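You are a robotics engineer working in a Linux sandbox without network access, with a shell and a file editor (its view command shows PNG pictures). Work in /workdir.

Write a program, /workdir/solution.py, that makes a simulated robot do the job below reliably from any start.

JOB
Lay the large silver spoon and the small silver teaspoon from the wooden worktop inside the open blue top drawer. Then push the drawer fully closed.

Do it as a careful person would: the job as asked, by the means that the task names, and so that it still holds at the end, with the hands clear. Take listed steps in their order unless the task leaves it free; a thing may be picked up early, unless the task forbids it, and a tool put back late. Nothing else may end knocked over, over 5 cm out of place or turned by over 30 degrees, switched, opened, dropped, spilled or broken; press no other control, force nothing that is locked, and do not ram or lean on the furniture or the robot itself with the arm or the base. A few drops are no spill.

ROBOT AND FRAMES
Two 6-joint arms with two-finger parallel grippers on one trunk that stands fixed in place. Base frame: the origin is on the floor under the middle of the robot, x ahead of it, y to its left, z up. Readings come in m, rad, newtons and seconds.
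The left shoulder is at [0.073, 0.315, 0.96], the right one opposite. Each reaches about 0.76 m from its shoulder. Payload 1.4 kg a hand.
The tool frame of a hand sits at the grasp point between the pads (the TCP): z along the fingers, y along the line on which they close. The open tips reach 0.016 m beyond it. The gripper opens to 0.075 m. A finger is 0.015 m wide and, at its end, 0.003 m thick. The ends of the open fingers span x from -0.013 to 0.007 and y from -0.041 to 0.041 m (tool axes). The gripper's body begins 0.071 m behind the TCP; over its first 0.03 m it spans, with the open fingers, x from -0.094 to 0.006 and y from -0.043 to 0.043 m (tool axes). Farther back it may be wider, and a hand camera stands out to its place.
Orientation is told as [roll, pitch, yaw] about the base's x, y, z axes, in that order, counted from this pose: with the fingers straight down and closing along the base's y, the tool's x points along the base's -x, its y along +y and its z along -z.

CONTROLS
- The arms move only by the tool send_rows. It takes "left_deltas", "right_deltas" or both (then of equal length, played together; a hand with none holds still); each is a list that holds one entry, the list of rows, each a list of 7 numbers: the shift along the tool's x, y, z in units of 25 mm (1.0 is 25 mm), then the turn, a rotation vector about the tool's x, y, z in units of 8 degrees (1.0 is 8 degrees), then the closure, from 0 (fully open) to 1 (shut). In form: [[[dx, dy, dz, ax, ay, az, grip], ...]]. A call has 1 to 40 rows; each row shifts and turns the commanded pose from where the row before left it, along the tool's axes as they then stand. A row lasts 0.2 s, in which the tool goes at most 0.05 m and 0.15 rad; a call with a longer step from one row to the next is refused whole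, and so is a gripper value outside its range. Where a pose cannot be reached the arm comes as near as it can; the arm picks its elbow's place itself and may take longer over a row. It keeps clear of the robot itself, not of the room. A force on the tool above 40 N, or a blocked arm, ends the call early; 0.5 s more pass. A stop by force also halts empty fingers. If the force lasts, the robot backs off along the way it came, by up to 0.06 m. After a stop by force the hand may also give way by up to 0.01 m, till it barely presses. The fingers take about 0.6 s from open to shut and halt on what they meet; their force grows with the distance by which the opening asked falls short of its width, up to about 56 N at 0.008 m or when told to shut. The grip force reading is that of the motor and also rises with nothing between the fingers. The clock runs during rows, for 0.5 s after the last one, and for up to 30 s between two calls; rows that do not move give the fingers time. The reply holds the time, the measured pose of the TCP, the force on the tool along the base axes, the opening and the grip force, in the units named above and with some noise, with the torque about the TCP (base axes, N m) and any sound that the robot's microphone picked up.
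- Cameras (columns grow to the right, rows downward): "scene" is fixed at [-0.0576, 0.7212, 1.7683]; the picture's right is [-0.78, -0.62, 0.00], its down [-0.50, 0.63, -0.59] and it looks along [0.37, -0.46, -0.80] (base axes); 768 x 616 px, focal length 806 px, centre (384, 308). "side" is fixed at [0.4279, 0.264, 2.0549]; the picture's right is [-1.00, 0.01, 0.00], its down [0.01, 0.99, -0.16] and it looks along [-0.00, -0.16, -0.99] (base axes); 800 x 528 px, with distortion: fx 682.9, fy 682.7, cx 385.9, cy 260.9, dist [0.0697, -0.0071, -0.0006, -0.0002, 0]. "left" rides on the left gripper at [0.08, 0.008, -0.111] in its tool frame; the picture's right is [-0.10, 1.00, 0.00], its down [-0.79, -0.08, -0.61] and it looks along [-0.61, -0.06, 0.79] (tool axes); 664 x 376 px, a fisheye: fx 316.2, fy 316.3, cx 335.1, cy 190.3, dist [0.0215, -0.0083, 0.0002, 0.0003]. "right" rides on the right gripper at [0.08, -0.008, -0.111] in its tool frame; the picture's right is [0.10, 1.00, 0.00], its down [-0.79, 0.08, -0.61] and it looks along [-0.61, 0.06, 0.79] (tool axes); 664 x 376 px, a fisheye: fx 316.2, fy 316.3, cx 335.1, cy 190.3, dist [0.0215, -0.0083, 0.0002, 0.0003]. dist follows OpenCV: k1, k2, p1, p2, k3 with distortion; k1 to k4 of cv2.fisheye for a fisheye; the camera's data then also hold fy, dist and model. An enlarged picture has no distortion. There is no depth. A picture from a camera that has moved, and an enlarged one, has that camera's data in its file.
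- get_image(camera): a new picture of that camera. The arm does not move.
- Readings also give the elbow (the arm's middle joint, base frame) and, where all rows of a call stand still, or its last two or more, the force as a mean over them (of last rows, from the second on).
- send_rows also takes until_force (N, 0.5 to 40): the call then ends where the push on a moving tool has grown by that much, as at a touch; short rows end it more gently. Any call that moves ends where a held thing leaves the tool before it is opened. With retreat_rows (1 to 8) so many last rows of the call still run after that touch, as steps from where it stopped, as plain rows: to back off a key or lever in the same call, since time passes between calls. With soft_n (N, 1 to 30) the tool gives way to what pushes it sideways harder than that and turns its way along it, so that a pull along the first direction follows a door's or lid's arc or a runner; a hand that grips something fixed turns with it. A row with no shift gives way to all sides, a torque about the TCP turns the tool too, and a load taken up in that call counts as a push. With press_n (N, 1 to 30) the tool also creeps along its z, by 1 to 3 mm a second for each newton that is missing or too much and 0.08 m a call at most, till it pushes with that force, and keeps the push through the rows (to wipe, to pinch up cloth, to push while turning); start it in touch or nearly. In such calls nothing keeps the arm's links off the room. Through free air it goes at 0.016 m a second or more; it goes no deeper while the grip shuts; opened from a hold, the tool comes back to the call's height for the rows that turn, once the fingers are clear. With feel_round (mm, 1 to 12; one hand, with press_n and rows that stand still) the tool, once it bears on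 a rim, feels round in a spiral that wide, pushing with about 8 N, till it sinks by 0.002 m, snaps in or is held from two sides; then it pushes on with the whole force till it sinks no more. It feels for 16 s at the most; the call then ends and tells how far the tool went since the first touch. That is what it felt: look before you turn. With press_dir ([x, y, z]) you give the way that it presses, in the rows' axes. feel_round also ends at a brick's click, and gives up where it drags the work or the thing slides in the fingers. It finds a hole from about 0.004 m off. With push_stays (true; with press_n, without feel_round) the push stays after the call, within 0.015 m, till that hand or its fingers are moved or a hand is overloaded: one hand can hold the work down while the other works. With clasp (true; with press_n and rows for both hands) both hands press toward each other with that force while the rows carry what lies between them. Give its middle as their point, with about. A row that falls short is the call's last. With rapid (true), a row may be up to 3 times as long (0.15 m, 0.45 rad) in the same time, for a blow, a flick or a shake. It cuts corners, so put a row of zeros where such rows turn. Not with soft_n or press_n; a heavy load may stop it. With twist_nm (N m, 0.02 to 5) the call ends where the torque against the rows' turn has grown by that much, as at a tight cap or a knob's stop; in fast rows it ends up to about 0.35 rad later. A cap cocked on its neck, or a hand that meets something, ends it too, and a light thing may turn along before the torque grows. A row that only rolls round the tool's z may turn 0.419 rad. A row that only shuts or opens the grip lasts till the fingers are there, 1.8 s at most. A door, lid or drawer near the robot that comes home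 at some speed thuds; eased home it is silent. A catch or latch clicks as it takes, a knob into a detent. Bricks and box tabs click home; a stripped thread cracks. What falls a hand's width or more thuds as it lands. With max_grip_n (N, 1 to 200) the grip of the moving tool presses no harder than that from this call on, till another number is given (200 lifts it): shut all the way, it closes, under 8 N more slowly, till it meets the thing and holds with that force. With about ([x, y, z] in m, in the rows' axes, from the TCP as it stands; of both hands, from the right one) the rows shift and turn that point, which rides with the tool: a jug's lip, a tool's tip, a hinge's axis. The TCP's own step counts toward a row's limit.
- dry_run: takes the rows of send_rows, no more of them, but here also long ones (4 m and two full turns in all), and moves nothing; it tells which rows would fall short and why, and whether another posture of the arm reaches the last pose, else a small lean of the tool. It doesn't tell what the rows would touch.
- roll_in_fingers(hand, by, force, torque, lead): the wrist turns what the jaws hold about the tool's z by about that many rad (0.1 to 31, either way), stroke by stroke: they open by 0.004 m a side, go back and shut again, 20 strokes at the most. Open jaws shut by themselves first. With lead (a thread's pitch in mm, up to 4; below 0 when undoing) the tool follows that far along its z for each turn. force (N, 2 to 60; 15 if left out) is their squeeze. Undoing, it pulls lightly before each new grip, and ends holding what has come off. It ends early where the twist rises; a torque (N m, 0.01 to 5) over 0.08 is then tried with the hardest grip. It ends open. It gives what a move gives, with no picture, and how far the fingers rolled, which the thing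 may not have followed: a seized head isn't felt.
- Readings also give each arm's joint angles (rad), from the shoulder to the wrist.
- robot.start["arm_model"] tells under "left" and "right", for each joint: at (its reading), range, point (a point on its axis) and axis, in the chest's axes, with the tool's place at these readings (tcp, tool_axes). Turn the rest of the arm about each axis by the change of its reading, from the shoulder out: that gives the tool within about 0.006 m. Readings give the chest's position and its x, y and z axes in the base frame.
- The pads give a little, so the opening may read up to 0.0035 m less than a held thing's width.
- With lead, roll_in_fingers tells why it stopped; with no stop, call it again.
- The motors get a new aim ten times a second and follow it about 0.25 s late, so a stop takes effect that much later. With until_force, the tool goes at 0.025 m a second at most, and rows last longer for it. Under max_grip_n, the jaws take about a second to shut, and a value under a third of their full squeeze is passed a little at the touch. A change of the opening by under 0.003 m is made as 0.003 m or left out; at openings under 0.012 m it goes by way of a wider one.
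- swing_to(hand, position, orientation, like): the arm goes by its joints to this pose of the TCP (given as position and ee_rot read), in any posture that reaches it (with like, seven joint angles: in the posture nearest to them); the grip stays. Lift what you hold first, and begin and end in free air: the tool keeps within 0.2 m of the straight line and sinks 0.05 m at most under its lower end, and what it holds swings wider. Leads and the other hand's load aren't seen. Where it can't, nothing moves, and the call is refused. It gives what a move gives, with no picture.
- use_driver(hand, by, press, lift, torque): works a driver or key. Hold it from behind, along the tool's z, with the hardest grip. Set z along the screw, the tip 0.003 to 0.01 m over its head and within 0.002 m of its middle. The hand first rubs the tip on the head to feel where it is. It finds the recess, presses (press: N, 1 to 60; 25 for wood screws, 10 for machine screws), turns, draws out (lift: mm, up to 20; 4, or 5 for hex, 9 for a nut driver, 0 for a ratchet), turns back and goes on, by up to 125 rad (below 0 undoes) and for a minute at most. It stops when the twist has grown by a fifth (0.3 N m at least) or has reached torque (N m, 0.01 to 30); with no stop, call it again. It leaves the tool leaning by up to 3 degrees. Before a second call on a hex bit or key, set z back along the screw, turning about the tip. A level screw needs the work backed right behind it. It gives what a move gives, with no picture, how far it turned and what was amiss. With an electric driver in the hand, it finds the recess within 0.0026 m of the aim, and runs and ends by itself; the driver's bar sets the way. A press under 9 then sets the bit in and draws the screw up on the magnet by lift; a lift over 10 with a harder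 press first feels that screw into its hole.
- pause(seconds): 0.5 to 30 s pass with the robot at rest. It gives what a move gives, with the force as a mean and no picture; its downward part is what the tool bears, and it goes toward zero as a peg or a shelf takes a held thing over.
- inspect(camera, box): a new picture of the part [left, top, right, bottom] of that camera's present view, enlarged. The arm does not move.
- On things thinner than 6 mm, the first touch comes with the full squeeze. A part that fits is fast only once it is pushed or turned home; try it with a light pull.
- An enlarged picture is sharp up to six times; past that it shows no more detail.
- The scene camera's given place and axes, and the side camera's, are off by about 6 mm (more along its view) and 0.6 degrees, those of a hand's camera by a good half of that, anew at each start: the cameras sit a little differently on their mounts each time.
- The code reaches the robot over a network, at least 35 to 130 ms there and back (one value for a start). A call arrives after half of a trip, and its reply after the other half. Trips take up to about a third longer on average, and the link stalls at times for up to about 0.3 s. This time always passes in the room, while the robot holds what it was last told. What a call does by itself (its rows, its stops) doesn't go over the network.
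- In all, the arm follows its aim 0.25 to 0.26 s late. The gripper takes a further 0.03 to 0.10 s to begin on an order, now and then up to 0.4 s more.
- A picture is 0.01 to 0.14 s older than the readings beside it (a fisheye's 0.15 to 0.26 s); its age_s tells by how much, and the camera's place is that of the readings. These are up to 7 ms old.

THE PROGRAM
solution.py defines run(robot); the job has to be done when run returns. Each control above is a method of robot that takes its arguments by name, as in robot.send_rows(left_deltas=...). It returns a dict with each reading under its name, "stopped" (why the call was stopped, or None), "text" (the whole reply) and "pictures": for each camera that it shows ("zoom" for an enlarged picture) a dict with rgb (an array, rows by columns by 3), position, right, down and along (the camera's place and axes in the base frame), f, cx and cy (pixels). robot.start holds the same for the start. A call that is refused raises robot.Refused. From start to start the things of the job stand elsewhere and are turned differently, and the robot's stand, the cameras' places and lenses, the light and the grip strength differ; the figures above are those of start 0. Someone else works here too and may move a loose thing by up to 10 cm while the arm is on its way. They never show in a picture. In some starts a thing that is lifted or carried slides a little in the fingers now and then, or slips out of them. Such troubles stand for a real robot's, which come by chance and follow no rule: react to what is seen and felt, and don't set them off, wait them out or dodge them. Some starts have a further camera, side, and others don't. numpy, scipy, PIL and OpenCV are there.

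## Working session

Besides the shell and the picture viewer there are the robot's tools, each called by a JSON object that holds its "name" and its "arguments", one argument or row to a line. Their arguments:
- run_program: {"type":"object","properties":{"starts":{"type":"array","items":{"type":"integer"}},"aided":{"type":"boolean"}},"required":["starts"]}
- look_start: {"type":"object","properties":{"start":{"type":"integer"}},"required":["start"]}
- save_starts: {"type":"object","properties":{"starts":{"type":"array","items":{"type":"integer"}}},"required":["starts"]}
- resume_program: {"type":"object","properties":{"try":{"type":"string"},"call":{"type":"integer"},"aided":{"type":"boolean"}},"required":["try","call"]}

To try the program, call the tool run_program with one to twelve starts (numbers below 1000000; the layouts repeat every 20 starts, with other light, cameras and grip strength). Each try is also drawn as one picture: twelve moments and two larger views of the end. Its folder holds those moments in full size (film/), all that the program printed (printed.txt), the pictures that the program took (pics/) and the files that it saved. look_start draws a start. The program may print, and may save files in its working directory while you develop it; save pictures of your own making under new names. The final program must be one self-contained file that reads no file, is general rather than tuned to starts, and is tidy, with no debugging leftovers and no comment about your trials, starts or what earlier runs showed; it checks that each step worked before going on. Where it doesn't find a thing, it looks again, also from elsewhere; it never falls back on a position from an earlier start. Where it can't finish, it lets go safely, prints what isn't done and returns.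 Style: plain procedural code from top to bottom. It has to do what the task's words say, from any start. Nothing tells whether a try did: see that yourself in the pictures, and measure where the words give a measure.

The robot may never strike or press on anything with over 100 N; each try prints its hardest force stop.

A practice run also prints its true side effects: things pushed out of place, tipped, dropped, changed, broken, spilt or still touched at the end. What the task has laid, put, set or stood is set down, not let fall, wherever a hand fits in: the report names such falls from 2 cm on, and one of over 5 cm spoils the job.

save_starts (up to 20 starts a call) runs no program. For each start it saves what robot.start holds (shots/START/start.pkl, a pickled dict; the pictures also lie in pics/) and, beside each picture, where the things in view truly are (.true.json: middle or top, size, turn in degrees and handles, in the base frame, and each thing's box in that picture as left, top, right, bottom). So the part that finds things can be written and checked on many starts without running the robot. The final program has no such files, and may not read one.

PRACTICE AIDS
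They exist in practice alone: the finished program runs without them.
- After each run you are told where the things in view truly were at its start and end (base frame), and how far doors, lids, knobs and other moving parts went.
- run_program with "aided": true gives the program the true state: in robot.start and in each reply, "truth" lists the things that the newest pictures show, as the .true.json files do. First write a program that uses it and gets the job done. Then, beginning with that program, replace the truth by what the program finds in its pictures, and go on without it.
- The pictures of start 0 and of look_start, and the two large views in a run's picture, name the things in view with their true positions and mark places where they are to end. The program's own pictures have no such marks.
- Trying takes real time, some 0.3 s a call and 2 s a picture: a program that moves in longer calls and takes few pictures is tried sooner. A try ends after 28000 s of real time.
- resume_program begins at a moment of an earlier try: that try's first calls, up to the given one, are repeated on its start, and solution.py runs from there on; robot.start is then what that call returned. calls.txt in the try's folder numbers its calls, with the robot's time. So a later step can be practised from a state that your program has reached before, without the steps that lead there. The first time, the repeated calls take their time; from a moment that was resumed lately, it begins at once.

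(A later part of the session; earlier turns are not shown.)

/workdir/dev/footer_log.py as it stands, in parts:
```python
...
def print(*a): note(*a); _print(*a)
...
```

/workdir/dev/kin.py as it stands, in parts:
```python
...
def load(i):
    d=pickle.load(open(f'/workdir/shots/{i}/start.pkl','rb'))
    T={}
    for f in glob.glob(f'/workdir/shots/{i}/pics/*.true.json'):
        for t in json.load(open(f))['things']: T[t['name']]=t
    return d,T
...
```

```bash
cd /workdir/dev; cat parts/60_job.py; cat footer_log.py footer_trace.py build.sh
```

```text
# ---------------------------------------------------------------- looking around

def locate_drawer(arm):
    """The kitchen's place as a fixed camera finds it and the hand's camera confirms it, or None."""
    for camera in ("scene", "side", "scene", "left"):
        if camera in arm.robot.start["pictures"]:
            guess = find_kitchen(take_picture(arm.robot, camera))
            travel(arm, guess, folded(azimuth_of(to_base(guess, [0, guess.front / 2, 0]))))
            score, kitchen = fit_kitchen(look(arm, guess), guess, 0.14, 0.042)
            if score > 0.085:
                return kitchen
    return None


def worktop_area():
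    return np.array([[-0.52, -0.02, WORKTOP_Z + 0.004], [0.1, 0.28, WORKTOP_Z + 0.004]])


def drawer_area(kitchen):
    return np.array([[-0.25, kitchen.front + 0.03, DRAWER_FLOOR_Z + 0.004], [0.25, 0.08, DRAWER_FLOOR_Z + 0.004]])


def spoons_in_view(arm, kitchen, area, target, heading):
    """Look at a target from along a heading: the spoons seen in an area."""
    joints = plan_view(kitchen, target, heading)
    if joints is None:
        return {}
    set_opening(arm, FULL_OPENING)
    travel(arm, kitchen, joints)
    return find_spoons(look(arm, kitchen), kitchen, area)


def search(arm, kitchen, area, places, names):
    """Look at one place (u, v) of an area after another until the named spoons are found."""
    found = {}
    for place in places:
        target = to_base(kitchen, [*place, area[0, 2]])
        seen = spoons_in_view(arm, kitchen, area, target, azimuth_of(target))
        found.update({name: seen[name] for name in names if name in seen})
        if len(found) == len(names):
            break
    return found


# ---------------------------------------------------------------- handling a spoon

def hover_over(arm, kitchen, spoon, pose_for):
    """Steer the hand by its camera to just above a pose on the spoon.
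    Returns the spoon as it was last seen, or None if it is no longer there."""
    position, rotation = pose_for(spoon)
    approach = joints_for(position + 0.05 * UP, arm.twist.T @ rotation)[0]
    if not follow(arm, zip(*arm_pose(joint_line(joints_for(arm.position, arm.rotation)[0], approach))[:2])):
        return None
    for _ in range(3):
        if not settle_at(arm, position + HOVER * UP, rotation):
            return None
        spoon = track_spoon(look(arm, kitchen), spoon, 0.004)
        if spoon is None:
            return None
        position, rotation = pose_for(spoon)
        if np.linalg.norm((position - read_position(arm))[:2]) < 0.007:
            break
    return spoon


def land(arm, position, rotation):
    """Come down at a pose until the fingertips touch."""
    return settle_at(arm, position + 0.022 * UP, rotation) and lower_to_touch(arm, position[2] - 0.025)


def rise(arm, height):
    """Take the hand straight up to a height of the TCP."""
    return shift(arm, max(height - arm.position[2], 0.01) * UP, speed=0.07, rest=1)


def grip_spoon(arm, kitchen, spoon, grasp):
    """Set the fingers down on both sides of the handle and shut them. True if they hold it."""
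    def pose_for(spoon):
        return grasp_pose(kitchen, spoon, grasp.along, grasp.turn, grasp.lean)

    set_opening(arm, grasp.opening)
    spoon = hover_over(arm, kitchen, spoon, pose_for)
    for slack in (1.0, 1.3, 2.0):
        if spoon is None or not land(arm, *pose_for(spoon)) or not ease_off(arm):
            return False
        view = look(arm, kitchen)
        position, rotation = view["tool"]
        spoon.centre[2] += position[2] - pose_for(spoon)[0][2]
        spoon = track_spoon(view, spoon, 0.002)
        if spoon is None:
            return False
        along, across, _ = np.abs(level_axes(spoon.yaw) @ (pose_for(spoon)[0] - position))
        if along < 0.06 * spoon.length * slack and across < 0.002 * slack:
            set_opening(arm, 0.0)
            return holding(arm)
        shift(arm, 0.022 * UP, speed=0.05)
    return False


def lay_spoon(arm, kitchen, grasp):
    """Carry the held spoon low over the worktop into the drawer and set it down.
    True if it stayed in the fingers until it lay on the drawer's floor."""
    place = grasp.place
    above = place.position + (CARRY_Z - DRAWER_FLOOR_Z) * UP
    path = [(above, place.rotation), (place.position + 0.06 * UP, place.rotation)]
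    carried = rise(arm, above[2]) and holding(arm)
    u, v, z = to_kitchen(kitchen, arm.position)
    if u < -0.18:
        path.insert(0, (to_base(kitchen, [-0.16, min(v, 0.03), z]), place.rotation))
    carried = carried and follow(arm, [(position, arm.twist.T @ rotation) for position, rotation in path], speed=0.1)
    if not holding(arm):
        return False
    touched = lower_to_touch(arm, place.position[2] - 0.03)
    on_floor = carried and touched and holding(arm) and read_position(arm)[2] < place.position[2] + 0.03
    ease_off(arm)
    set_opening(arm, grasp.opening)
    return on_floor


def rake_spoon(arm, kitchen, spoon, rake):
    """Press the shut fingertips on a spoon and draw it nearer."""
    def pose_for(spoon):
        return rake_pose(spoon, rake.along, rake.rotation)

    set_opening(arm, 0.0)
    spoon = hover_over(arm, kitchen, spoon, pose_for)
    if spoon is not None and land(arm, *pose_for(spoon)):
        shift(arm, rake.pull, speed=0.05)


def plan_step(arm, kitchen, spoon, lying, laid):
    """What to do with a spoon: a grasp or else a rake (the other is None), and its cost."""
    others = [other for other in lying.values() if other is not spoon]
    grasp = plan_grasp(arm, kitchen, spoon, others, laid.values())
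    rake = None if grasp and grasp.cost < 14 else plan_rake(arm, kitchen, spoon, others)
    if rake:
        return SimpleNamespace(spoon=spoon, grasp=None, rake=rake, cost=14 + rake.cost)
    return SimpleNamespace(spoon=spoon, grasp=grasp, rake=None, cost=grasp.cost if grasp else np.inf)


def work_on_spoon(arm, kitchen, lying, laid):
    """Look closely at the handiest of the lying spoons, then draw it nearer or lay it in the drawer."""
    step = min((plan_step(arm, kitchen, spoon, lying, laid) for spoon in lying.values()), key=lambda step: step.cost)
    name = step.spoon.name
    heading = step.spoon.yaw + step.grasp.turn if step.grasp else azimuth_of(step.spoon.centre)
    seen = spoons_in_view(arm, kitchen, worktop_area(), step.spoon.centre, heading)
    if name not in seen:
        return
    step = plan_step(arm, kitchen, seen[name], {**lying, name: seen[name]}, laid)
    if step.rake:
        rake_spoon(arm, kitchen, step.spoon, step.rake)
    elif step.grasp and grip_spoon(arm, kitchen, step.spoon, step.grasp):
        place = step.grasp.place
        if lay_spoon(arm, kitchen, step.grasp):
            laid[name] = place.spoon
        rise(arm, min(arm.position[2] + 0.13, CARRY_Z))
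        laid.update(spoons_in_view(arm, kitchen, drawer_area(kitchen), place.spoon.centre, place.spoon.yaw + step.grasp.turn))
        return
    rise(arm, CARRY_Z + 0.02)


def lay_spoons(arm, kitchen):
    """Get both spoons into the drawer. Returns the names of those that aren't seen or felt to be there."""
    worktop_places = [(-0.12, 0.09), (-0.25, 0.08), (-0.03, 0.13), (-0.17, 0.18), (-0.36, 0.12)]
    drawer_places = [(-0.1, -0.1), (0.05, -0.12), (-0.15, -0.18), (-0.1, -0.02)]
    laid = {}
    for _ in range(16):
        missing = [name for name in SPOON_LENGTHS if name not in laid]
        if not missing:
            break
        lying = search(arm, kitchen, worktop_area(), worktop_places, missing)
        unseen = [name for name in missing if name not in lying]
        if unseen:
            laid.update(search(arm, kitchen, drawer_area(kitchen), drawer_places, unseen))
        if lying:
            work_on_spoon(arm, kitchen, lying, laid)
    return [name for name in SPOON_LENGTHS if name not in laid]


# ---------------------------------------------------------------- shutting the drawer

def push_home(arm, kitchen):
    """Push on in small steps until the drawer gives no more. True if it stopped at its shut place."""
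    inward, clicked = kitchen.axes[1], "click" in arm.reading["text"]
    for _ in range(24):
        before = read_position(arm)
        pushing = shift(arm, 0.006 * inward, speed=0.02)
        clicked |= "click" in arm.reading["text"]
        position, rotation = tool_pose(arm.reading)
        lag, progress = (arm.position - position) @ inward, (position - before) @ inward
        if not pushing or (progress < 0.003 and lag > (0.014 if clicked else 0.034)):
            break
    return clicked or to_kitchen(kitchen, position + rotation @ FINGER_TIP)[1] > SHUT_V - 0.008


def shut_drawer(arm, kitchen):
    """Push the drawer's face with the shut fingertips, then take the hand away. True if it is shut."""
    poses = plan_push(kitchen)
    if poses is None:
        return False
    inward = kitchen.axes[1]
    position, rotation = poses[0]
    run_up = [(position - PUSH_RUN_UP * inward + height * UP, rotation) for height in (PUSH_DROP, 0.0)]
    set_opening(arm, 0.0)
    shut = False
    if travel(arm, kitchen, joints_for(*run_up[0])[0]) and follow(arm, run_up[1:], speed=0.1):
        follow(arm, poses[:-1] + [(poses[-1][0] - 0.025 * inward, poses[-1][1])], speed=0.06)
        shut = push_home(arm, kitchen)
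    way_back = [pose for pose in poses[::-1] if (pose[0] - read_position(arm)) @ inward < -0.01]
    follow(arm, way_back + run_up[::-1], speed=0.12)
    return shut


def run(robot):
    arm = make_arm(robot)
    rise(arm, 1.0)
    kitchen = locate_drawer(arm)
    if kitchen is None:
        print("Not done: the open drawer was not found; nothing was moved.")
        return
    missing = lay_spoons(arm, kitchen)
    if missing:
        print(f"Not done: the {' and the '.join(missing)} could not be laid in the drawer, which is left open.")
    elif not shut_drawer(arm, kitchen):
        print("Not done: both spoons lie in the drawer, but it could not be pushed shut.")
    else:
        print("Done: both spoons lie in the drawer and it is shut.")
    travel(arm, kitchen, folded(azimuth_of(arm.position)))

# ---- development only: logging proxy
import pickle, sys as _sys
np.set_printoptions(precision=4, suppress=True, linewidth=200)
LOG = []
_F = open('trace.txt', 'w'); _print = print
def note(*a): _print(*a, file=_F, flush=True)
def print(*a): note(*a); _print(*a)
class Proxy:
    def __init__(self, robot):
        self._r = robot; self.start = robot.start; self.Refused = robot.Refused; self.n = 0; self.last = robot.start; self.truth = {}
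        self._t(robot.start)
    def _t(self, r):
        for t in r.get('truth', []) or []: self.truth[t['name']] = t
    def __getattr__(self, name):
        f = getattr(self._r, name)
        def call(**kw):
            r = f(**kw); self.n += 1; self._t(r)
            fr = _sys._getframe(1); who = []
            while fr and len(who) < 6 and fr.f_code.co_name != 'run':
                who.append(fr.f_code.co_name); fr = fr.f_back
            if 'left_position' in r: self.last = r
            LOG.append(dict(n=self.n, call=name, who=who, kw={k: v for k, v in kw.items() if 'deltas' not in k},
                            r={k: v for k, v in r.items() if k not in ('pictures', 'right_deltas')}, last={k: v for k, v in self.last.items() if k.startswith('left') or k == 't'},
                            cams={c: {k: v for k, v in p.items() if k != 'rgb'} for c, p in r.get('pictures', {}).items()}))
            if 'left_position' in r:
                extra = [l for l in r['text'].split('\n') if not l.startswith(('left', 'right', 'chest', 't:'))]
                note('  #%d %s t%.0f p%s F%s o%.4f g%.0f %s' % (self.n, '<'.join(w for w in who if w not in ('send', 'follow'))[:44], r['t'], r['left_position'], r['left_contact_force'], r['left_opening'], r['left_grasp_force'], ' '.join(extra)[:230]))
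            else:
                note('  #%d %s %s' % (self.n, name, kw))
            return r
        return call
def true_kitchen(T):
    t = T['top shake counter drawer']; v = -np.array(t['axis']); v /= np.linalg.norm(v)
    O = np.array(t['handles'][0]) + (t['now'] - 0.006) * v
    return make_kitchen(O[0], O[1], np.arctan2(-v[0], v[1]), SHUT_V - t['now'])
def true_spoon(t):
    c = np.array(t['centre']); z = WORKTOP_Z if c[2] > 0.85 else DRAWER_FLOOR_Z
    return SimpleNamespace(name=t['name'], centre=np.array([c[0], c[1], z]), yaw=np.radians(t['yaw']), length=t['size'][0], floor=z)
def wrap(fn):
    def run(robot):
        try: fn(Proxy(robot))
        finally: pickle.dump(LOG, open('log.pkl', 'wb'))
    return run


# ---- development only: tracing
_run = run; _S = SimpleNamespace(robot=None, view=None, n=0, D=[], arm=None, kitchen=None)
def _sp(s):
    if s is None: return 'None'
    out = '%s k%s y%.1f' % (s.name[:3], np.round(to_kitchen(_S.kitchen, s.centre) * 1000).astype(int), np.degrees(s.yaw - _S.kitchen.yaw) % 360)
    if hasattr(s, 'score'): out += ' s%.2f(%.2f %.2f %.2f)' % (s.score, s.end, s.stem, s.bowl)
    t = _S.robot.truth.get(s.name)
    if t: out += ' err%s %.1f' % (np.round(level_axes(s.yaw)[:2] @ (s.centre - t['centre']) * 1000).astype(int), (np.degrees(s.yaw) - t['yaw'] + 180) % 360 - 180)
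    return out
def _truth():
    return ' '.join('%s k%s y%.0f t%s' % (n[:3], np.round(to_kitchen(_S.kitchen, np.array(t['centre'])) * 1000).astype(int), (t['yaw'] - np.degrees(_S.kitchen.yaw)) % 360, t.get('tilt')) for n, t in _S.robot.truth.items() if n in SPOON_LENGTHS and _S.kitchen)
def _overlay(cam, spoons, tag):
    im = cam['rgb'][:, :, ::-1].copy()
    for s in spoons:
        for q in project(cam, s.centre + spoon_outline(s.length)[0] @ level_axes(s.yaw))[::2]:
            if np.abs(q).max() < 5000: cv2.circle(im, tuple(np.int32(np.round(q))), 1, (0, 0, 255) if s.name == 'spoon' else (255, 0, 0), -1)
    cv2.imwrite('ov_%03d_%s.jpg' % (_S.robot.n, tag), im)
def _hook(name, after):
    f = globals()[name]
    def g(*a):
        r = f(*a); after(r, *a); return r
    g.__name__ = name; globals()[name] = g
def _look(view, arm, kitchen):
    _S.view, _S.kitchen = view, kitchen
    note('   look twist', np.round(np.degrees(Rotation.from_matrix(arm.twist).as_rotvec()), 1), 'mount', np.round(arm.mounts[-1] * 1000, 1), _truth())
def _keep(kind, cam, **kw):
    c = dict(cam); c['jpg'] = cv2.imencode('.png', c.pop('rgb'))[1]; c['mask'] = cv2.imencode('.png', c['mask'])[1]
    _S.D.append(dict(kind=kind, n=_S.robot.n, cam=c, kitchen=vars(_S.kitchen), truth={k: dict(v) for k, v in _S.robot.truth.items()}, **kw))
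def _find(r, cam, kitchen, area):
    note('FIND', 'top' if area[0, 2] > 0.85 else 'drawer', ' | '.join(map(_sp, r.values()))); _overlay(cam, r.values(), 'find'); _keep('find', cam, area=area, found={k: dict(vars(v)) for k, v in r.items()})
_last = []
_hook('fit_spoon', lambda r, *a: _last.__setitem__(slice(None), [r]))
def _track(r, cam, spoon, h):
    f = _last[0]; tip = cam['tool'][0] + cam['tool'][1] @ GRIP_POINT
    note('TRACK', 'LOST' if r is None else 'ok', _sp(f), 'step', np.round(level_axes(f.yaw) @ (f.centre - spoon.centre) * 1000, 1), 'tip', np.round(level_axes(f.yaw) @ (tip - f.centre) / [f.length, .001, .001], 2))
    _overlay(cam, [f], 'track'); _keep('track', cam, guess={k: np.copy(v) if k == 'centre' else v for k, v in vars(spoon).items()}, h=h, ok=r is not None)
_hook('look', _look); _hook('find_spoons', _find); _hook('track_spoon', _track)
def _kit(r, cam, start, ur, vr):
    T = _S.robot.truth; e = ''
    if 'top shake counter drawer' in T:
        K = true_kitchen(T); e = 'err %s %.1f' % (np.round(to_kitchen(K, r[1].origin)[:2] * 1000), np.degrees(r[1].yaw - K.yaw))
    note('KITCHEN %.3f' % r[0], r[1].origin[:2], '%.1f front %.3f' % (np.degrees(r[1].yaw), r[1].front), e)
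_hook('fit_kitchen', _kit)
def _step(r, arm, kitchen, spoon, lying, laid):
    g, k = r.grasp, r.rake
    note('PLAN', spoon.name, 'cost %.1f' % r.cost, 'grasp a%.2f t%.0f l%.0f room %.3f to %s' % (g.along, np.degrees(g.turn), np.degrees(g.lean), g.place.room, _sp(g.place.spoon).split(' err')[0]) if g else 'rake a%.2f l%.0f pull %s' % (k.along, np.degrees(np.arccos(-k.rotation[2, 2])), kitchen.axes[:2] @ k.pull) if k else None)
_hook('plan_step', _step)
_EV = []
def _event(name):
    def after(r, arm, *a):
        note('EVENT', name, r, 'o%.4f' % arm.reading['left_opening'], _truth()); _EV.append('%s%s' % (name[:4], {True: '+', False: '-', None: ''}[None if r is None else bool(r)]))
    _hook(name, after)
for _n in ('grip_spoon', 'lay_spoon', 'rake_spoon', 'push_home'): _event(_n)
def _main(robot):
    _S.robot = robot
    try: _run(robot)
    finally:
        print(' '.join(_EV), 'calls', robot.n, 't', robot.last['t']); pickle.dump(_S.D, open('views.pkl', 'wb'))
run = wrap(_main)
cd /workdir/dev; cat parts/*.py > sol.py
if [ "$1" = final ]; then cp sol.py ../solution.py; else cat parts/*.py footer_log.py footer_trace.py > ../solution.py; fi
```

```bash
cd /workdir; ls runs; ls runs/*211* | head -50; cd runs/*start211; python3 - <<'E'
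import pickle
L=pickle.load(open('log.pkl','rb'))
for l in L:
    r=l['r']
    ks=[k for k in r if 'reach' in k or 'allow' in k]
    if any('reach' in k for k in ks):
        print(l['n'], l['who'][:4], [ (k[:100], str(r[k])[:200]) for k in ks if 'reach' in k])
print([k[:60] for k in L[5]['r']])
E
```

```text
002_start12
003_start3
006_start0
007_start1
007_start2
008_start12
008_start29
008_start43
009_start100
009_start101
009_start102
009_start103
009_start104
009_start105
009_start106
009_start107
009_start108
009_start109
010_start109
011_start112
011_start117
012_start117
013_start200
013_start211
013_start214
calls.txt
film
film.png
log.pkl
ov_006_find.jpg
ov_008_find.jpg
ov_013_track.jpg
ov_017_find.jpg
ov_019_find.jpg
ov_023_track.jpg
ov_030_track.jpg
ov_034_find.jpg
ov_036_find.jpg
ov_040_track.jpg
ov_047_track.jpg
ov_051_find.jpg
ov_053_find.jpg
ov_057_track.jpg
ov_065_track.jpg
ov_069_find.jpg
ov_071_find.jpg
ov_075_track.jpg
ov_082_track.jpg
ov_086_find.jpg
ov_088_find.jpg
ov_092_track.jpg
ov_100_track.jpg
ov_104_find.jpg
ov_106_find.jpg
ov_110_track.jpg
ov_117_track.jpg
ov_121_find.jpg
ov_123_find.jpg
ov_127_track.jpg
ov_137_track.jpg
ov_145_track.jpg
ov_162_find.jpg
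ov_164_find.jpg
ov_166_find.jpg
ov_173_track.jpg
ov_186_find.jpg
ov_188_find.jpg
ov_190_find.jpg
ov_195_track.jpg
ov_204_track.jpg
ov_218_find.jpg
pics
printed.txt
solution.py
trace.txt
207 ['send', 'follow', 'lay_spoon', 'g'] [('left hand out of reach, approached as far as the arm can', "row 6 (row 6: the arm can't take that pose from this posture; short by 0.018 m and 0.07 rad)")]
213 ['send', 'follow', 'shift', 'ease_off'] [('left hand out of reach, approached as far as the arm can', "row 10 (row 10: the arm can't take that pose from this posture; short by 0.006 m and 0.0 rad)")]
215 ['send', 'follow', 'shift', 'rise'] [('left hand out of reach, approached as far as the arm can', "row 1 (row 1: the arm can't take that pose from this posture; short by 0.007 m and 0.0 rad)")]
['stopped', 'text', 'taken', 'truth']
```

```bash
cd /workdir/runs/*start211; grep -v "^  #\|   look" trace.txt | cut -c1-190
```

```text
KITCHEN 0.132 [ 0.7187 -0.0336] -44.6 front -0.283 err [-1. 11.] 0.4
KITCHEN 0.030 [ 0.4732 -0.7037] 136.2 front -0.390 err [ 299. -637.] 181.2
KITCHEN 0.160 [ 0.7191 -0.032 ] -44.5 front -0.285 err [-2. 12.] 0.5
FIND top spo k[-202  125  911] y3.3 s0.58(0.50 0.52 0.63) err[-1 -2] 0.8 | tea k[-135    1  910] y180.1 s0.57(0.54 0.57 0.55) err[-2  0] 0.6
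PLAN spoon cost 5.8 grasp a-0.27 t0 l44 room 0.025 to spo k[ -20 -195  760] y350.0
PLAN teaspoon cost 20.4 rake a0.33 l30 pull [-0.16  0.06]
FIND top spo k[-204  126  910] y2.9 s0.60(0.62 0.59 0.58) err[-4  0] 0.4
PLAN spoon cost 9.1 grasp a-0.27 t0 l46 room 0.019 to spo k[ -20 -175  760] y0.0
TRACK LOST spo k[-203  129  911] y3.4 s0.02(0.01 0.01 0.01) err[ 88 -41] 4.0 step [1.1 2.9 0.6] tip [-0.28 -3.11 29.96]
EVENT grip_spoon False o0.0261 spo k[-293  165  919] y359 t0 tea k[-137    2  917] y179 t0
FIND top tea k[-134    0  911] y180.4 s0.57(0.53 0.58 0.57) err[-3  2] 0.9 | spo k[-294  161  910] y0.9 s0.46(0.00 0.65 0.63) err[ 0 -3] 1.4
PLAN spoon cost 6.2 grasp a-0.27 t0 l44 room 0.025 to spo k[ -20 -185  760] y350.0
PLAN teaspoon cost 20.4 rake a0.33 l30 pull [-0.16  0.06]
FIND top spo k[-299  165  912] y360.0 s0.61(0.58 0.59 0.62) err[-5  0] 0.5
PLAN spoon cost 7.4 grasp a-0.27 t0 l46 room 0.024 to spo k[ -20 -185  760] y350.0
TRACK ok spo k[-299  164  910] y359.8 s0.48(0.53 0.57 0.40) err[-6 -1] 0.4 step [-0.4 -1.1 -2.3] tip [-0.27  1.57 42.08]
TRACK LOST spo k[-299  163  909] y360.0 s0.23(0.40 0.20 0.16) err[-6 -1] 0.5 step [ 0.  -0.8 -0.2] tip [-0.26  0.93  6.19]
EVENT grip_spoon False o0.0260 spo k[-293  165  919] y359 t0 tea k[-137    2  917] y179 t0
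FIND top tea k[-135    1  912] y180.3 s0.56(0.53 0.56 0.55) err[-2  1] 0.8 | spo k[-292  164  910] y0.6 s0.46(0.00 0.62 0.65) err[2 0] 1.1
PLAN spoon cost 6.0 grasp a-0.27 t0 l46 room 0.029 to spo k[ -20 -125  760] y20.0
PLAN teaspoon cost 9.8 grasp a-0.23 t192 l46 room 0.030 to tea k[-100 -135  760] y148.0
FIND top spo k[-299  164  911] y359.8 s0.61(0.57 0.60 0.61) err[-6  0] 0.3
PLAN spoon cost 7.4 grasp a-0.27 t0 l46 room 0.024 to spo k[ -20 -195  760] y350.0
TRACK ok spo k[-298  164  910] y0.2 s0.44(0.52 0.53 0.35) err[-5  0] 0.7 step [ 1.   0.1 -1.5] tip [-0.28  1.4  34.47]
TRACK LOST spo k[-300  164  909] y0.8 s0.27(0.43 0.21 0.21) err[-6  0] 1.3 step [-1.7  0.1 -1.8] tip [-0.26 -0.38  7.74]
EVENT grip_spoon False o0.0261 spo k[-293  165  919] y359 t0 tea k[-137    2  917] y179 t0
FIND top tea k[-133    0  910] y180.2 s0.58(0.54 0.58 0.57) err[-3  2] 0.7 | spo k[-292  162  910] y0.4 s0.46(0.00 0.64 0.63) err[ 1 -2] 1.0
PLAN spoon cost 6.2 grasp a-0.27 t0 l44 room 0.025 to spo k[ -20 -195  760] y350.0
PLAN teaspoon cost 20.4 rake a0.33 l32 pull [-0.16  0.06]
FIND top spo k[-299  164  912] y359.9 s0.60(0.57 0.60 0.60) err[-6 -1] 0.5
PLAN spoon cost 7.4 grasp a-0.27 t0 l46 room 0.024 to spo k[ -20 -195  760] y350.0
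TRACK ok spo k[-299  166  911] y1.1 s0.44(0.53 0.50 0.36) err[-6  1] 1.6 step [-0.1  2.1 -1.1] tip [-0.27 -1.79 33.18]
TRACK LOST spo k[-300  164  909] y0.7 s0.20(0.40 0.23 0.12) err[-7  0] 1.2 step [-1.  -1.5 -0.6] tip [-0.26  1.12  6.52]
EVENT grip_spoon False o0.0270 spo k[-293  165  919] y359 t0 tea k[-137    2  917] y179 t0
FIND top tea k[-134    0  911] y180.2 s0.57(0.54 0.58 0.56) err[-2  2] 0.8 | spo k[-294  161  911] y0.9 s0.46(0.00 0.65 0.63) err[ 0 -4] 1.4
PLAN spoon cost 6.2 grasp a-0.27 t0 l44 room 0.025 to spo k[ -20 -185  760] y350.0
PLAN teaspoon cost 20.4 rake a0.33 l30 pull [-0.16  0.06]
FIND top spo k[-299  164  912] y359.6 s0.61(0.58 0.59 0.62) err[-6 -1] 0.2 | tea k[-243    3  914] y5.6 s0.43(0.34 0.40 0.47) err[-106   11] -173.9
PLAN spoon cost 7.4 grasp a-0.27 t0 l46 room 0.024 to spo k[ -20 -175  760] y350.0
TRACK ok spo k[-300  166  911] y2.1 s0.46(0.52 0.53 0.38) err[-7  2] 2.7 step [-0.9  2.5 -0.7] tip [-0.26  1.   36.91]
TRACK LOST spo k[-300  163  909] y359.4 s0.27(0.41 0.24 0.22) err[-7 -2] -0.1 step [-0.1 -3.5 -0.8] tip [-0.27 -0.79  6.63]
EVENT grip_spoon False o0.0270 spo k[-293  165  919] y359 t0 tea k[-137    2  917] y179 t0
FIND top tea k[-134   -1  911] y180.2 s0.57(0.54 0.57 0.57) err[-2  3] 0.7 | spo k[-292  162  909] y0.3 s0.47(0.00 0.64 0.64) err[ 2 -2] 0.9
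PLAN spoon cost 6.2 grasp a-0.27 t0 l44 room 0.025 to spo k[ -20 -195  760] y350.0
PLAN teaspoon cost 20.3 rake a0.33 l30 pull [-0.16  0.06]
FIND top spo k[-299  165  911] y360.0 s0.60(0.56 0.59 0.61) err[-5  0] 0.5
PLAN spoon cost 9.5 grasp a-0.27 t0 l46 room 0.019 to spo k[ -20 -165  760] y0.0
TRACK ok spo k[-299  166  911] y1.2 s0.48(0.54 0.53 0.41) err[-6  2] 1.7 step [-0.4  1.2 -0.6] tip [-0.27 -0.49 37.81]
TRACK LOST spo k[-301  164  909] y0.4 s0.19(0.42 0.23 0.10) err[-7  0] 1.0 step [-1.6 -2.1 -0.9] tip [-0.26  0.44  6.74]
EVENT grip_spoon False o0.0270 spo k[-293  165  919] y359 t0 tea k[-137    2  917] y179 t0
FIND top tea k[-135    0  911] y180.1 s0.57(0.54 0.59 0.56) err[-2  2] 0.6 | spo k[-293  162  910] y0.4 s0.47(0.00 0.67 0.63) err[ 1 -2] 0.9
PLAN spoon cost 6.2 grasp a-0.27 t0 l44 room 0.025 to spo k[ -20 -175  760] y350.0
PLAN teaspoon cost 9.8 grasp a-0.23 t192 l46 room 0.030 to tea k[-100 -135  760] y148.0
FIND top spo k[-300  165  913] y0.1 s0.60(0.58 0.59 0.60) err[-6  0] 0.6
PLAN spoon cost 9.5 grasp a-0.27 t0 l46 room 0.019 to spo k[ -20 -165  760] y0.0
TRACK ok spo k[-300  165  911] y0.8 s0.47(0.53 0.55 0.39) err[-7  1] 1.3 step [-0.3  0.3 -1.8] tip [-0.27 -0.11 35.61]
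TRACK LOST spo k[-300  163  909] y0.3 s0.17(0.39 0.21 0.09) err[-6 -1] 0.8 step [ 0.3 -1.8 -1.1] tip [-0.26  0.54  7.1 ]
EVENT grip_spoon False o0.0268 spo k[-293  165  919] y359 t0 tea k[-137    2  917] y179 t0
FIND top tea k[-133   -1  911] y180.2 s0.57(0.54 0.58 0.57) err[-3  2] 0.7 | spo k[-291  165  907] y0.5 s0.46(0.00 0.65 0.63) err[3 0] 1.0
PLAN spoon cost 6.2 grasp a-0.27 t0 l44 room 0.025 to spo k[ -20 -195  760] y350.0
PLAN teaspoon cost 20.4 rake a0.33 l30 pull [-0.16  0.06]
FIND top spo k[-299  164  911] y359.8 s0.60(0.56 0.59 0.61) err[-6 -1] 0.4
PLAN spoon cost 7.4 grasp a-0.27 t0 l46 room 0.024 to spo k[ -20 -195  760] y350.0
TRACK ok spo k[-300  165  911] y1.3 s0.43(0.53 0.52 0.34) err[-7  1] 1.8 step [-0.6  1.2 -0.3] tip [-0.27 -0.06 31.57]
TRACK ok spo k[-301  164  910] y1.1 s0.24(0.42 0.27 0.16) err[-7  0] 1.6 step [-0.7 -0.8 -2.2] tip [-0.26  3.    8.08]
TRACK ok spo k[-299  164  909] y0.7 s0.25(0.40 0.25 0.17) err[-6  0] 1.2 step [ 1.4 -0.2 -0.8] tip [-0.28 -0.09  6.53]
EVENT grip_spoon True o0.0105 spo k[-293  165  919] y359 t0 tea k[-137    2  917] y179 t0
EVENT lay_spoon True o0.0266 spo k[  -4 -192  768] y347 t0 tea k[-137    2  917] y179 t0
FIND drawer 
FIND top tea k[-135    1  911] y180.0 s0.57(0.55 0.58 0.55) err[-2  1] 0.5
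PLAN teaspoon cost 20.3 rake a0.33 l30 pull [-0.16  0.06]
FIND top tea k[-136    0  910] y180.0 s0.62(0.58 0.62 0.62) err[-1  2] 0.6
PLAN teaspoon cost 20.3 rake a0.33 l32 pull [-0.16  0.06]
TRACK ok tea k[-135    1  911] y180.3 s0.50(0.52 0.50 0.47) err[-2  1] 0.8 step [-0.9 -1.   0.4] tip [ 0.34  0.59 51.66]
EVENT rake_spoon None o0.0000 spo k[  -4 -192  768] y347 t0 tea k[-281   65  920] y177 t14
FIND top 
FIND top tea k[-291   62  914] y179.9 s0.62(0.63 0.64 0.59) err[4 1] 1.5
PLAN teaspoon cost 8.5 grasp a-0.27 t180 l42 room 0.018 to tea k[-160 -165  760] y130.0
FIND top tea k[-294   63  915] y180.6 s0.60(0.61 0.66 0.54) err[6 0] 2.1
PLAN teaspoon cost 11.6 grasp a-0.27 t180 l46 room 0.015 to tea k[-120 -135  760] y160.0
TRACK ok tea k[-292   60  915] y180.6 s0.33(0.43 0.50 0.22) err[4 3] 2.2 step [-1.8  3.3 -0.1] tip [-0.26 -3.29 36.69]
TRACK ok tea k[-291   61  913] y180.7 s0.24(0.26 0.27 0.20) err[3 2] 2.3 step [-1. -1.  2.] tip [-0.27  0.32  3.83]
EVENT grip_spoon True o0.0065 spo k[  -4 -192  768] y347 t0 tea k[-288   63  917] y177 t13
EVENT lay_spoon False o0.0196 spo k[  -4 -192  768] y347 t0 tea k[-188   70  917] y142 t5
FIND drawer tea k[ 79 -20 764] y323.1 s0.53(0.41 0.58 0.55) err[307 112] -178.4 | spo k[  4  31 768] y147.6 s0.50(0.66 0.39 0.46) err[ 112 -192] 160.1
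EVENT push_home True o0.0000 spo k[ -2 -98 768] y347 t4 tea k[-244   67  917] y168 t13
Done: both spoons lie in the drawer and it is shut.
grip- grip- grip- grip- grip- grip- grip- grip+ lay_+ rake grip+ lay_- push+ calls 231 t 403.2
```

```bash
cd /workdir/dev; cat > vw.py <<'E'
import pickle, glob, cv2, numpy as np, os
from types import SimpleNamespace
def load(pattern='../runs/*/views.pkl', kind=None):
    for f in sorted(glob.glob(pattern)):
        for d in pickle.load(open(f,'rb')):
            if kind and not kind(d): continue
            c=d['cam']; c['rgb']=cv2.imdecode(c.pop('jpg'),1); c['mask']=cv2.imdecode(c['mask'],0)
            d['run']=f.split('/')[-2]; d['kitchen']=SimpleNamespace(**d['kitchen'])
            yield d
def sheet(ims, cols, width=660, name='a.png'):
    ims=[cv2.resize(i,(width,int(i.shape[0]*width/i.shape[1])),interpolation=cv2.INTER_AREA if width<i.shape[1] else cv2.INTER_CUBIC) for i in ims]
    while len(ims)%cols: ims.append(0*ims[0])
    cv2.imwrite(name,np.vstack([np.hstack(ims[i:i+cols]) for i in range(0,len(ims),cols)]))
def label(im,t):
    im=np.ascontiguousarray(im); cv2.putText(im,t,(4,16),0,0.55,(0,0,0),3); cv2.putText(im,t,(4,16),0,0.55,(0,255,255),1); return im
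E
python3 - <<'E'
from vw import *
ims=[label(d['cam']['rgb'][:,:,::-1],'%s %d %s'%(d['run'],d['n'],list(d['found']))) for d in load(kind=lambda d:d['kind']=='find' and d['area'][0,2]<0.8)]
print(len(ims)); sheet(ims,3,600)
E
```

```text
8
```

View /workdir/dev/a.png

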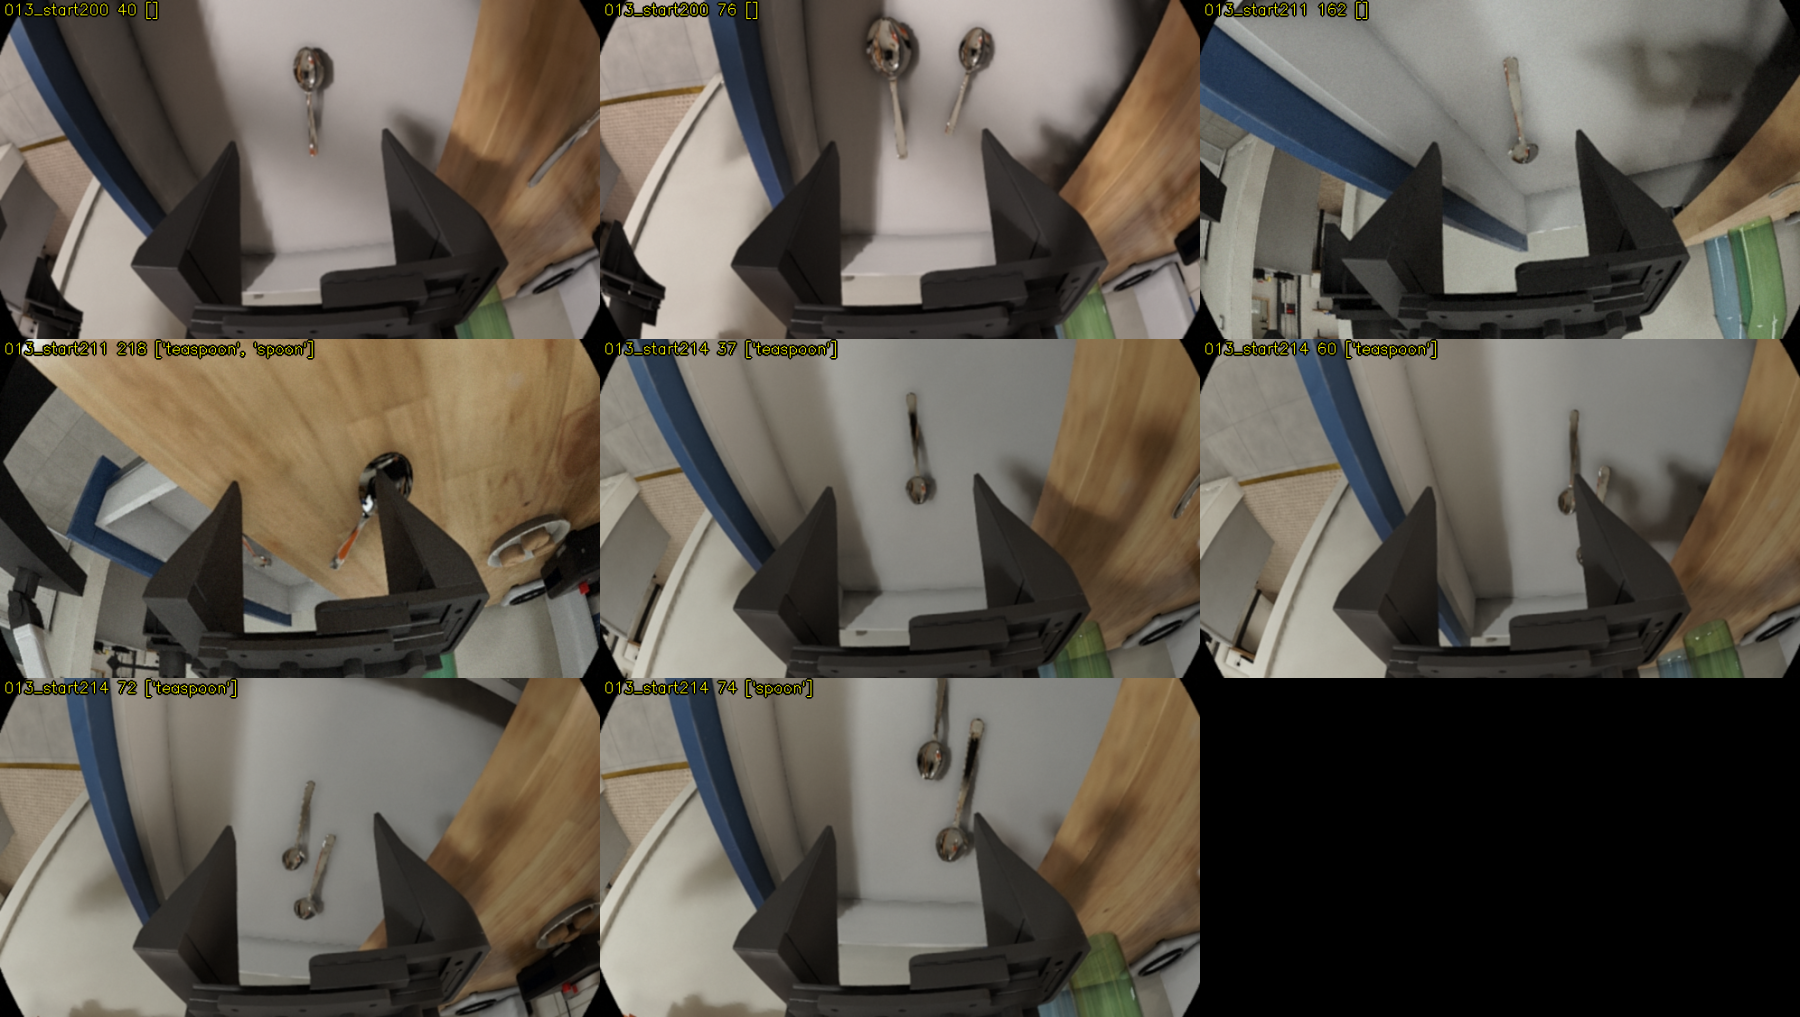

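```bash
cd /workdir/dev; cat t_plan2.py; python3 - <<'E'
import pickle,numpy as np,glob
for f in sorted(glob.glob('../runs/013*/log.pkl')):
    L=pickle.load(open(f,'rb'))
    print(f)
    prev=None
    for l in L:
        if 'lay_spoon' in l['who'] and 'left_position' in l['r']:
            print('  ',l['n'],[w for w in l['who'] if w not in('send','follow','shift')][:1],l['r']['left_position'],l['r']['left_contact_force'],l['r']['left_opening'],l['r']['stopped'])
    if '200' in f: break
E
```

```text
from sol import *
import json,glob,time
np.set_printoptions(precision=2,suppress=True)
def layout(i):
    tr={}
    for f in glob.glob(f'/workdir/shots/{i}/pics/*.true.json'):
        j=json.load(open(f)); j=j if isinstance(j,list) else j.get('things',list(j.values())[0])
        for t in j: tr[t['name']]=t
    t=tr['top shake counter drawer']; v=-np.array(t['axis']); v/=np.linalg.norm(v); O=np.array(t['handles'][0])+(t['now']-0.006+0.005)*v
    return make_kitchen(O[0],O[1],np.arctan2(-v[0],v[1]),-0.284),{n:make_spoon(n,[*tr[n]['centre'][:2],WORKTOP_Z],np.radians(tr[n]['yaw'])) for n in SPOON_LENGTHS}
if __name__=='__main__':
  arm=SimpleNamespace(twist=np.eye(3))
  for i in range(20):
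    K,S=layout(i); line='%2d'%i; laid=[]
    for n,s in S.items():
        o=[x for x in S.values() if x is not s]; g=plan_grasp(arm,K,s,o,laid); line+=' | %s r%.2f '%(n[:3],np.linalg.norm(s.centre-ARM_BASE))
        if plan_view(K,s.centre,azimuth_of(s.centre)) is None: line+='NOVIEW '
        if g is None:
            r=plan_rake(arm,K,s,o)
            if r is None: line+='NORAKE'; continue
            line+='rake a%.2f l%.0f c%.0f %s '%(r.along,np.degrees(np.arccos(-r.rotation[2,2])),r.cost,K.axes[:2]@r.pull); s=make_spoon(n,s.centre+r.pull,s.yaw); g=plan_grasp(arm,K,s,[],laid)
            if g is None: line+='NOGRASP'; continue
        line+='a%.2f t%.0f l%.0f c%.0f '%(g.along,np.degrees(g.turn),np.degrees(g.lean),g.cost); p=g.place
        if p is None: line+='NOPLACE'; continue
        laid.append(p.spoon); line+='room%.0f'%(1000*p.room)
    print(line)
../runs/013_start200/log.pkl
   25 ['rise'] [0.5717, 0.2534, 0.9744] [-7.6, -0.4, -3.6] 0.0065 None
   26 ['lay_spoon'] [0.5566, 0.1298, 0.8442] [-2.9, 0.9, 1.7] 0.0065 None
   27 ['lower_to_touch'] [0.5592, 0.1296, 0.8345] [0.7, 1.1, 2.2] 0.0065 None
   28 ['lower_to_touch'] [0.56, 0.1298, 0.8237] [-0.4, 0.5, 1.3] 0.0065 None
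   29 ['lower_to_touch'] [0.5606, 0.1285, 0.8133] [0.2, 0.6, 2.7] 0.0065 None
   30 ['lower_to_touch'] [0.56, 0.1289, 0.8042] [0.2, 0.2, 1.3] 0.0065 None
   31 ['lower_to_touch'] [0.5603, 0.129, 0.7947] [0.2, 0.2, 1.2] 0.0065 None
   32 ['lower_to_touch'] [0.5608, 0.1288, 0.7838] [0.3, 1.1, 1.8] 0.0065 None
   33 ['lower_to_touch'] [0.5614, 0.1298, 0.774] [1.2, 0.4, 1.9] 0.0065 None
   34 ['lower_to_touch'] [0.5641, 0.1283, 0.7735] [-0.9, 0.6, 5.0] 0.0065 None
   35 ['ease_off'] [0.5643, 0.1286, 0.774] [-1.6, 0.7, 0.5] 0.0065 None
   36 ['set_opening'] [0.5632, 0.1291, 0.7733] [-1.6, 0.8, 1.0] 0.0196 None
   61 ['rise'] [0.6011, 0.3183, 0.9745] [-9.7, -2.4, -3.4] 0.0097 None
   62 ['lay_spoon'] [0.538, 0.0673, 0.8404] [-0.1, -0.8, 2.4] 0.0097 None
   63 ['lower_to_touch'] [0.5389, 0.0674, 0.8296] [1.1, 0.1, 0.6] 0.0097 None
   64 ['lower_to_touch'] [0.5392, 0.0672, 0.8201] [-0.8, -1.0, 2.4] 0.0097 None
   65 ['lower_to_touch'] [0.5397, 0.0665, 0.8096] [0.1, 0.1, 1.8] 0.0097 None
   66 ['lower_to_touch'] [0.5396, 0.067, 0.8008] [-1.0, 0.4, 2.7] 0.0097 None
   67 ['lower_to_touch'] [0.5403, 0.0666, 0.7901] [0.5, -0.3, 1.8] 0.0097 None
   68 ['lower_to_touch'] [0.5395, 0.0668, 0.78] [-0.3, 0.2, 1.4] 0.0097 None
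   69 ['lower_to_touch'] [0.5389, 0.0671, 0.77] [-0.5, -0.4, 2.0] 0.0097 None
   70 ['lower_to_touch'] [0.5433, 0.065, 0.7689] [-1.0, 0.6, 3.6] 0.0097 None
   71 ['ease_off'] [0.5433, 0.0648, 0.7694] [1.8, -1.6, -0.8] 0.0097 None
   72 ['set_opening'] [0.5445, 0.0664, 0.7694] [1.9, -1.2, 0.2] 0.0267 None
```

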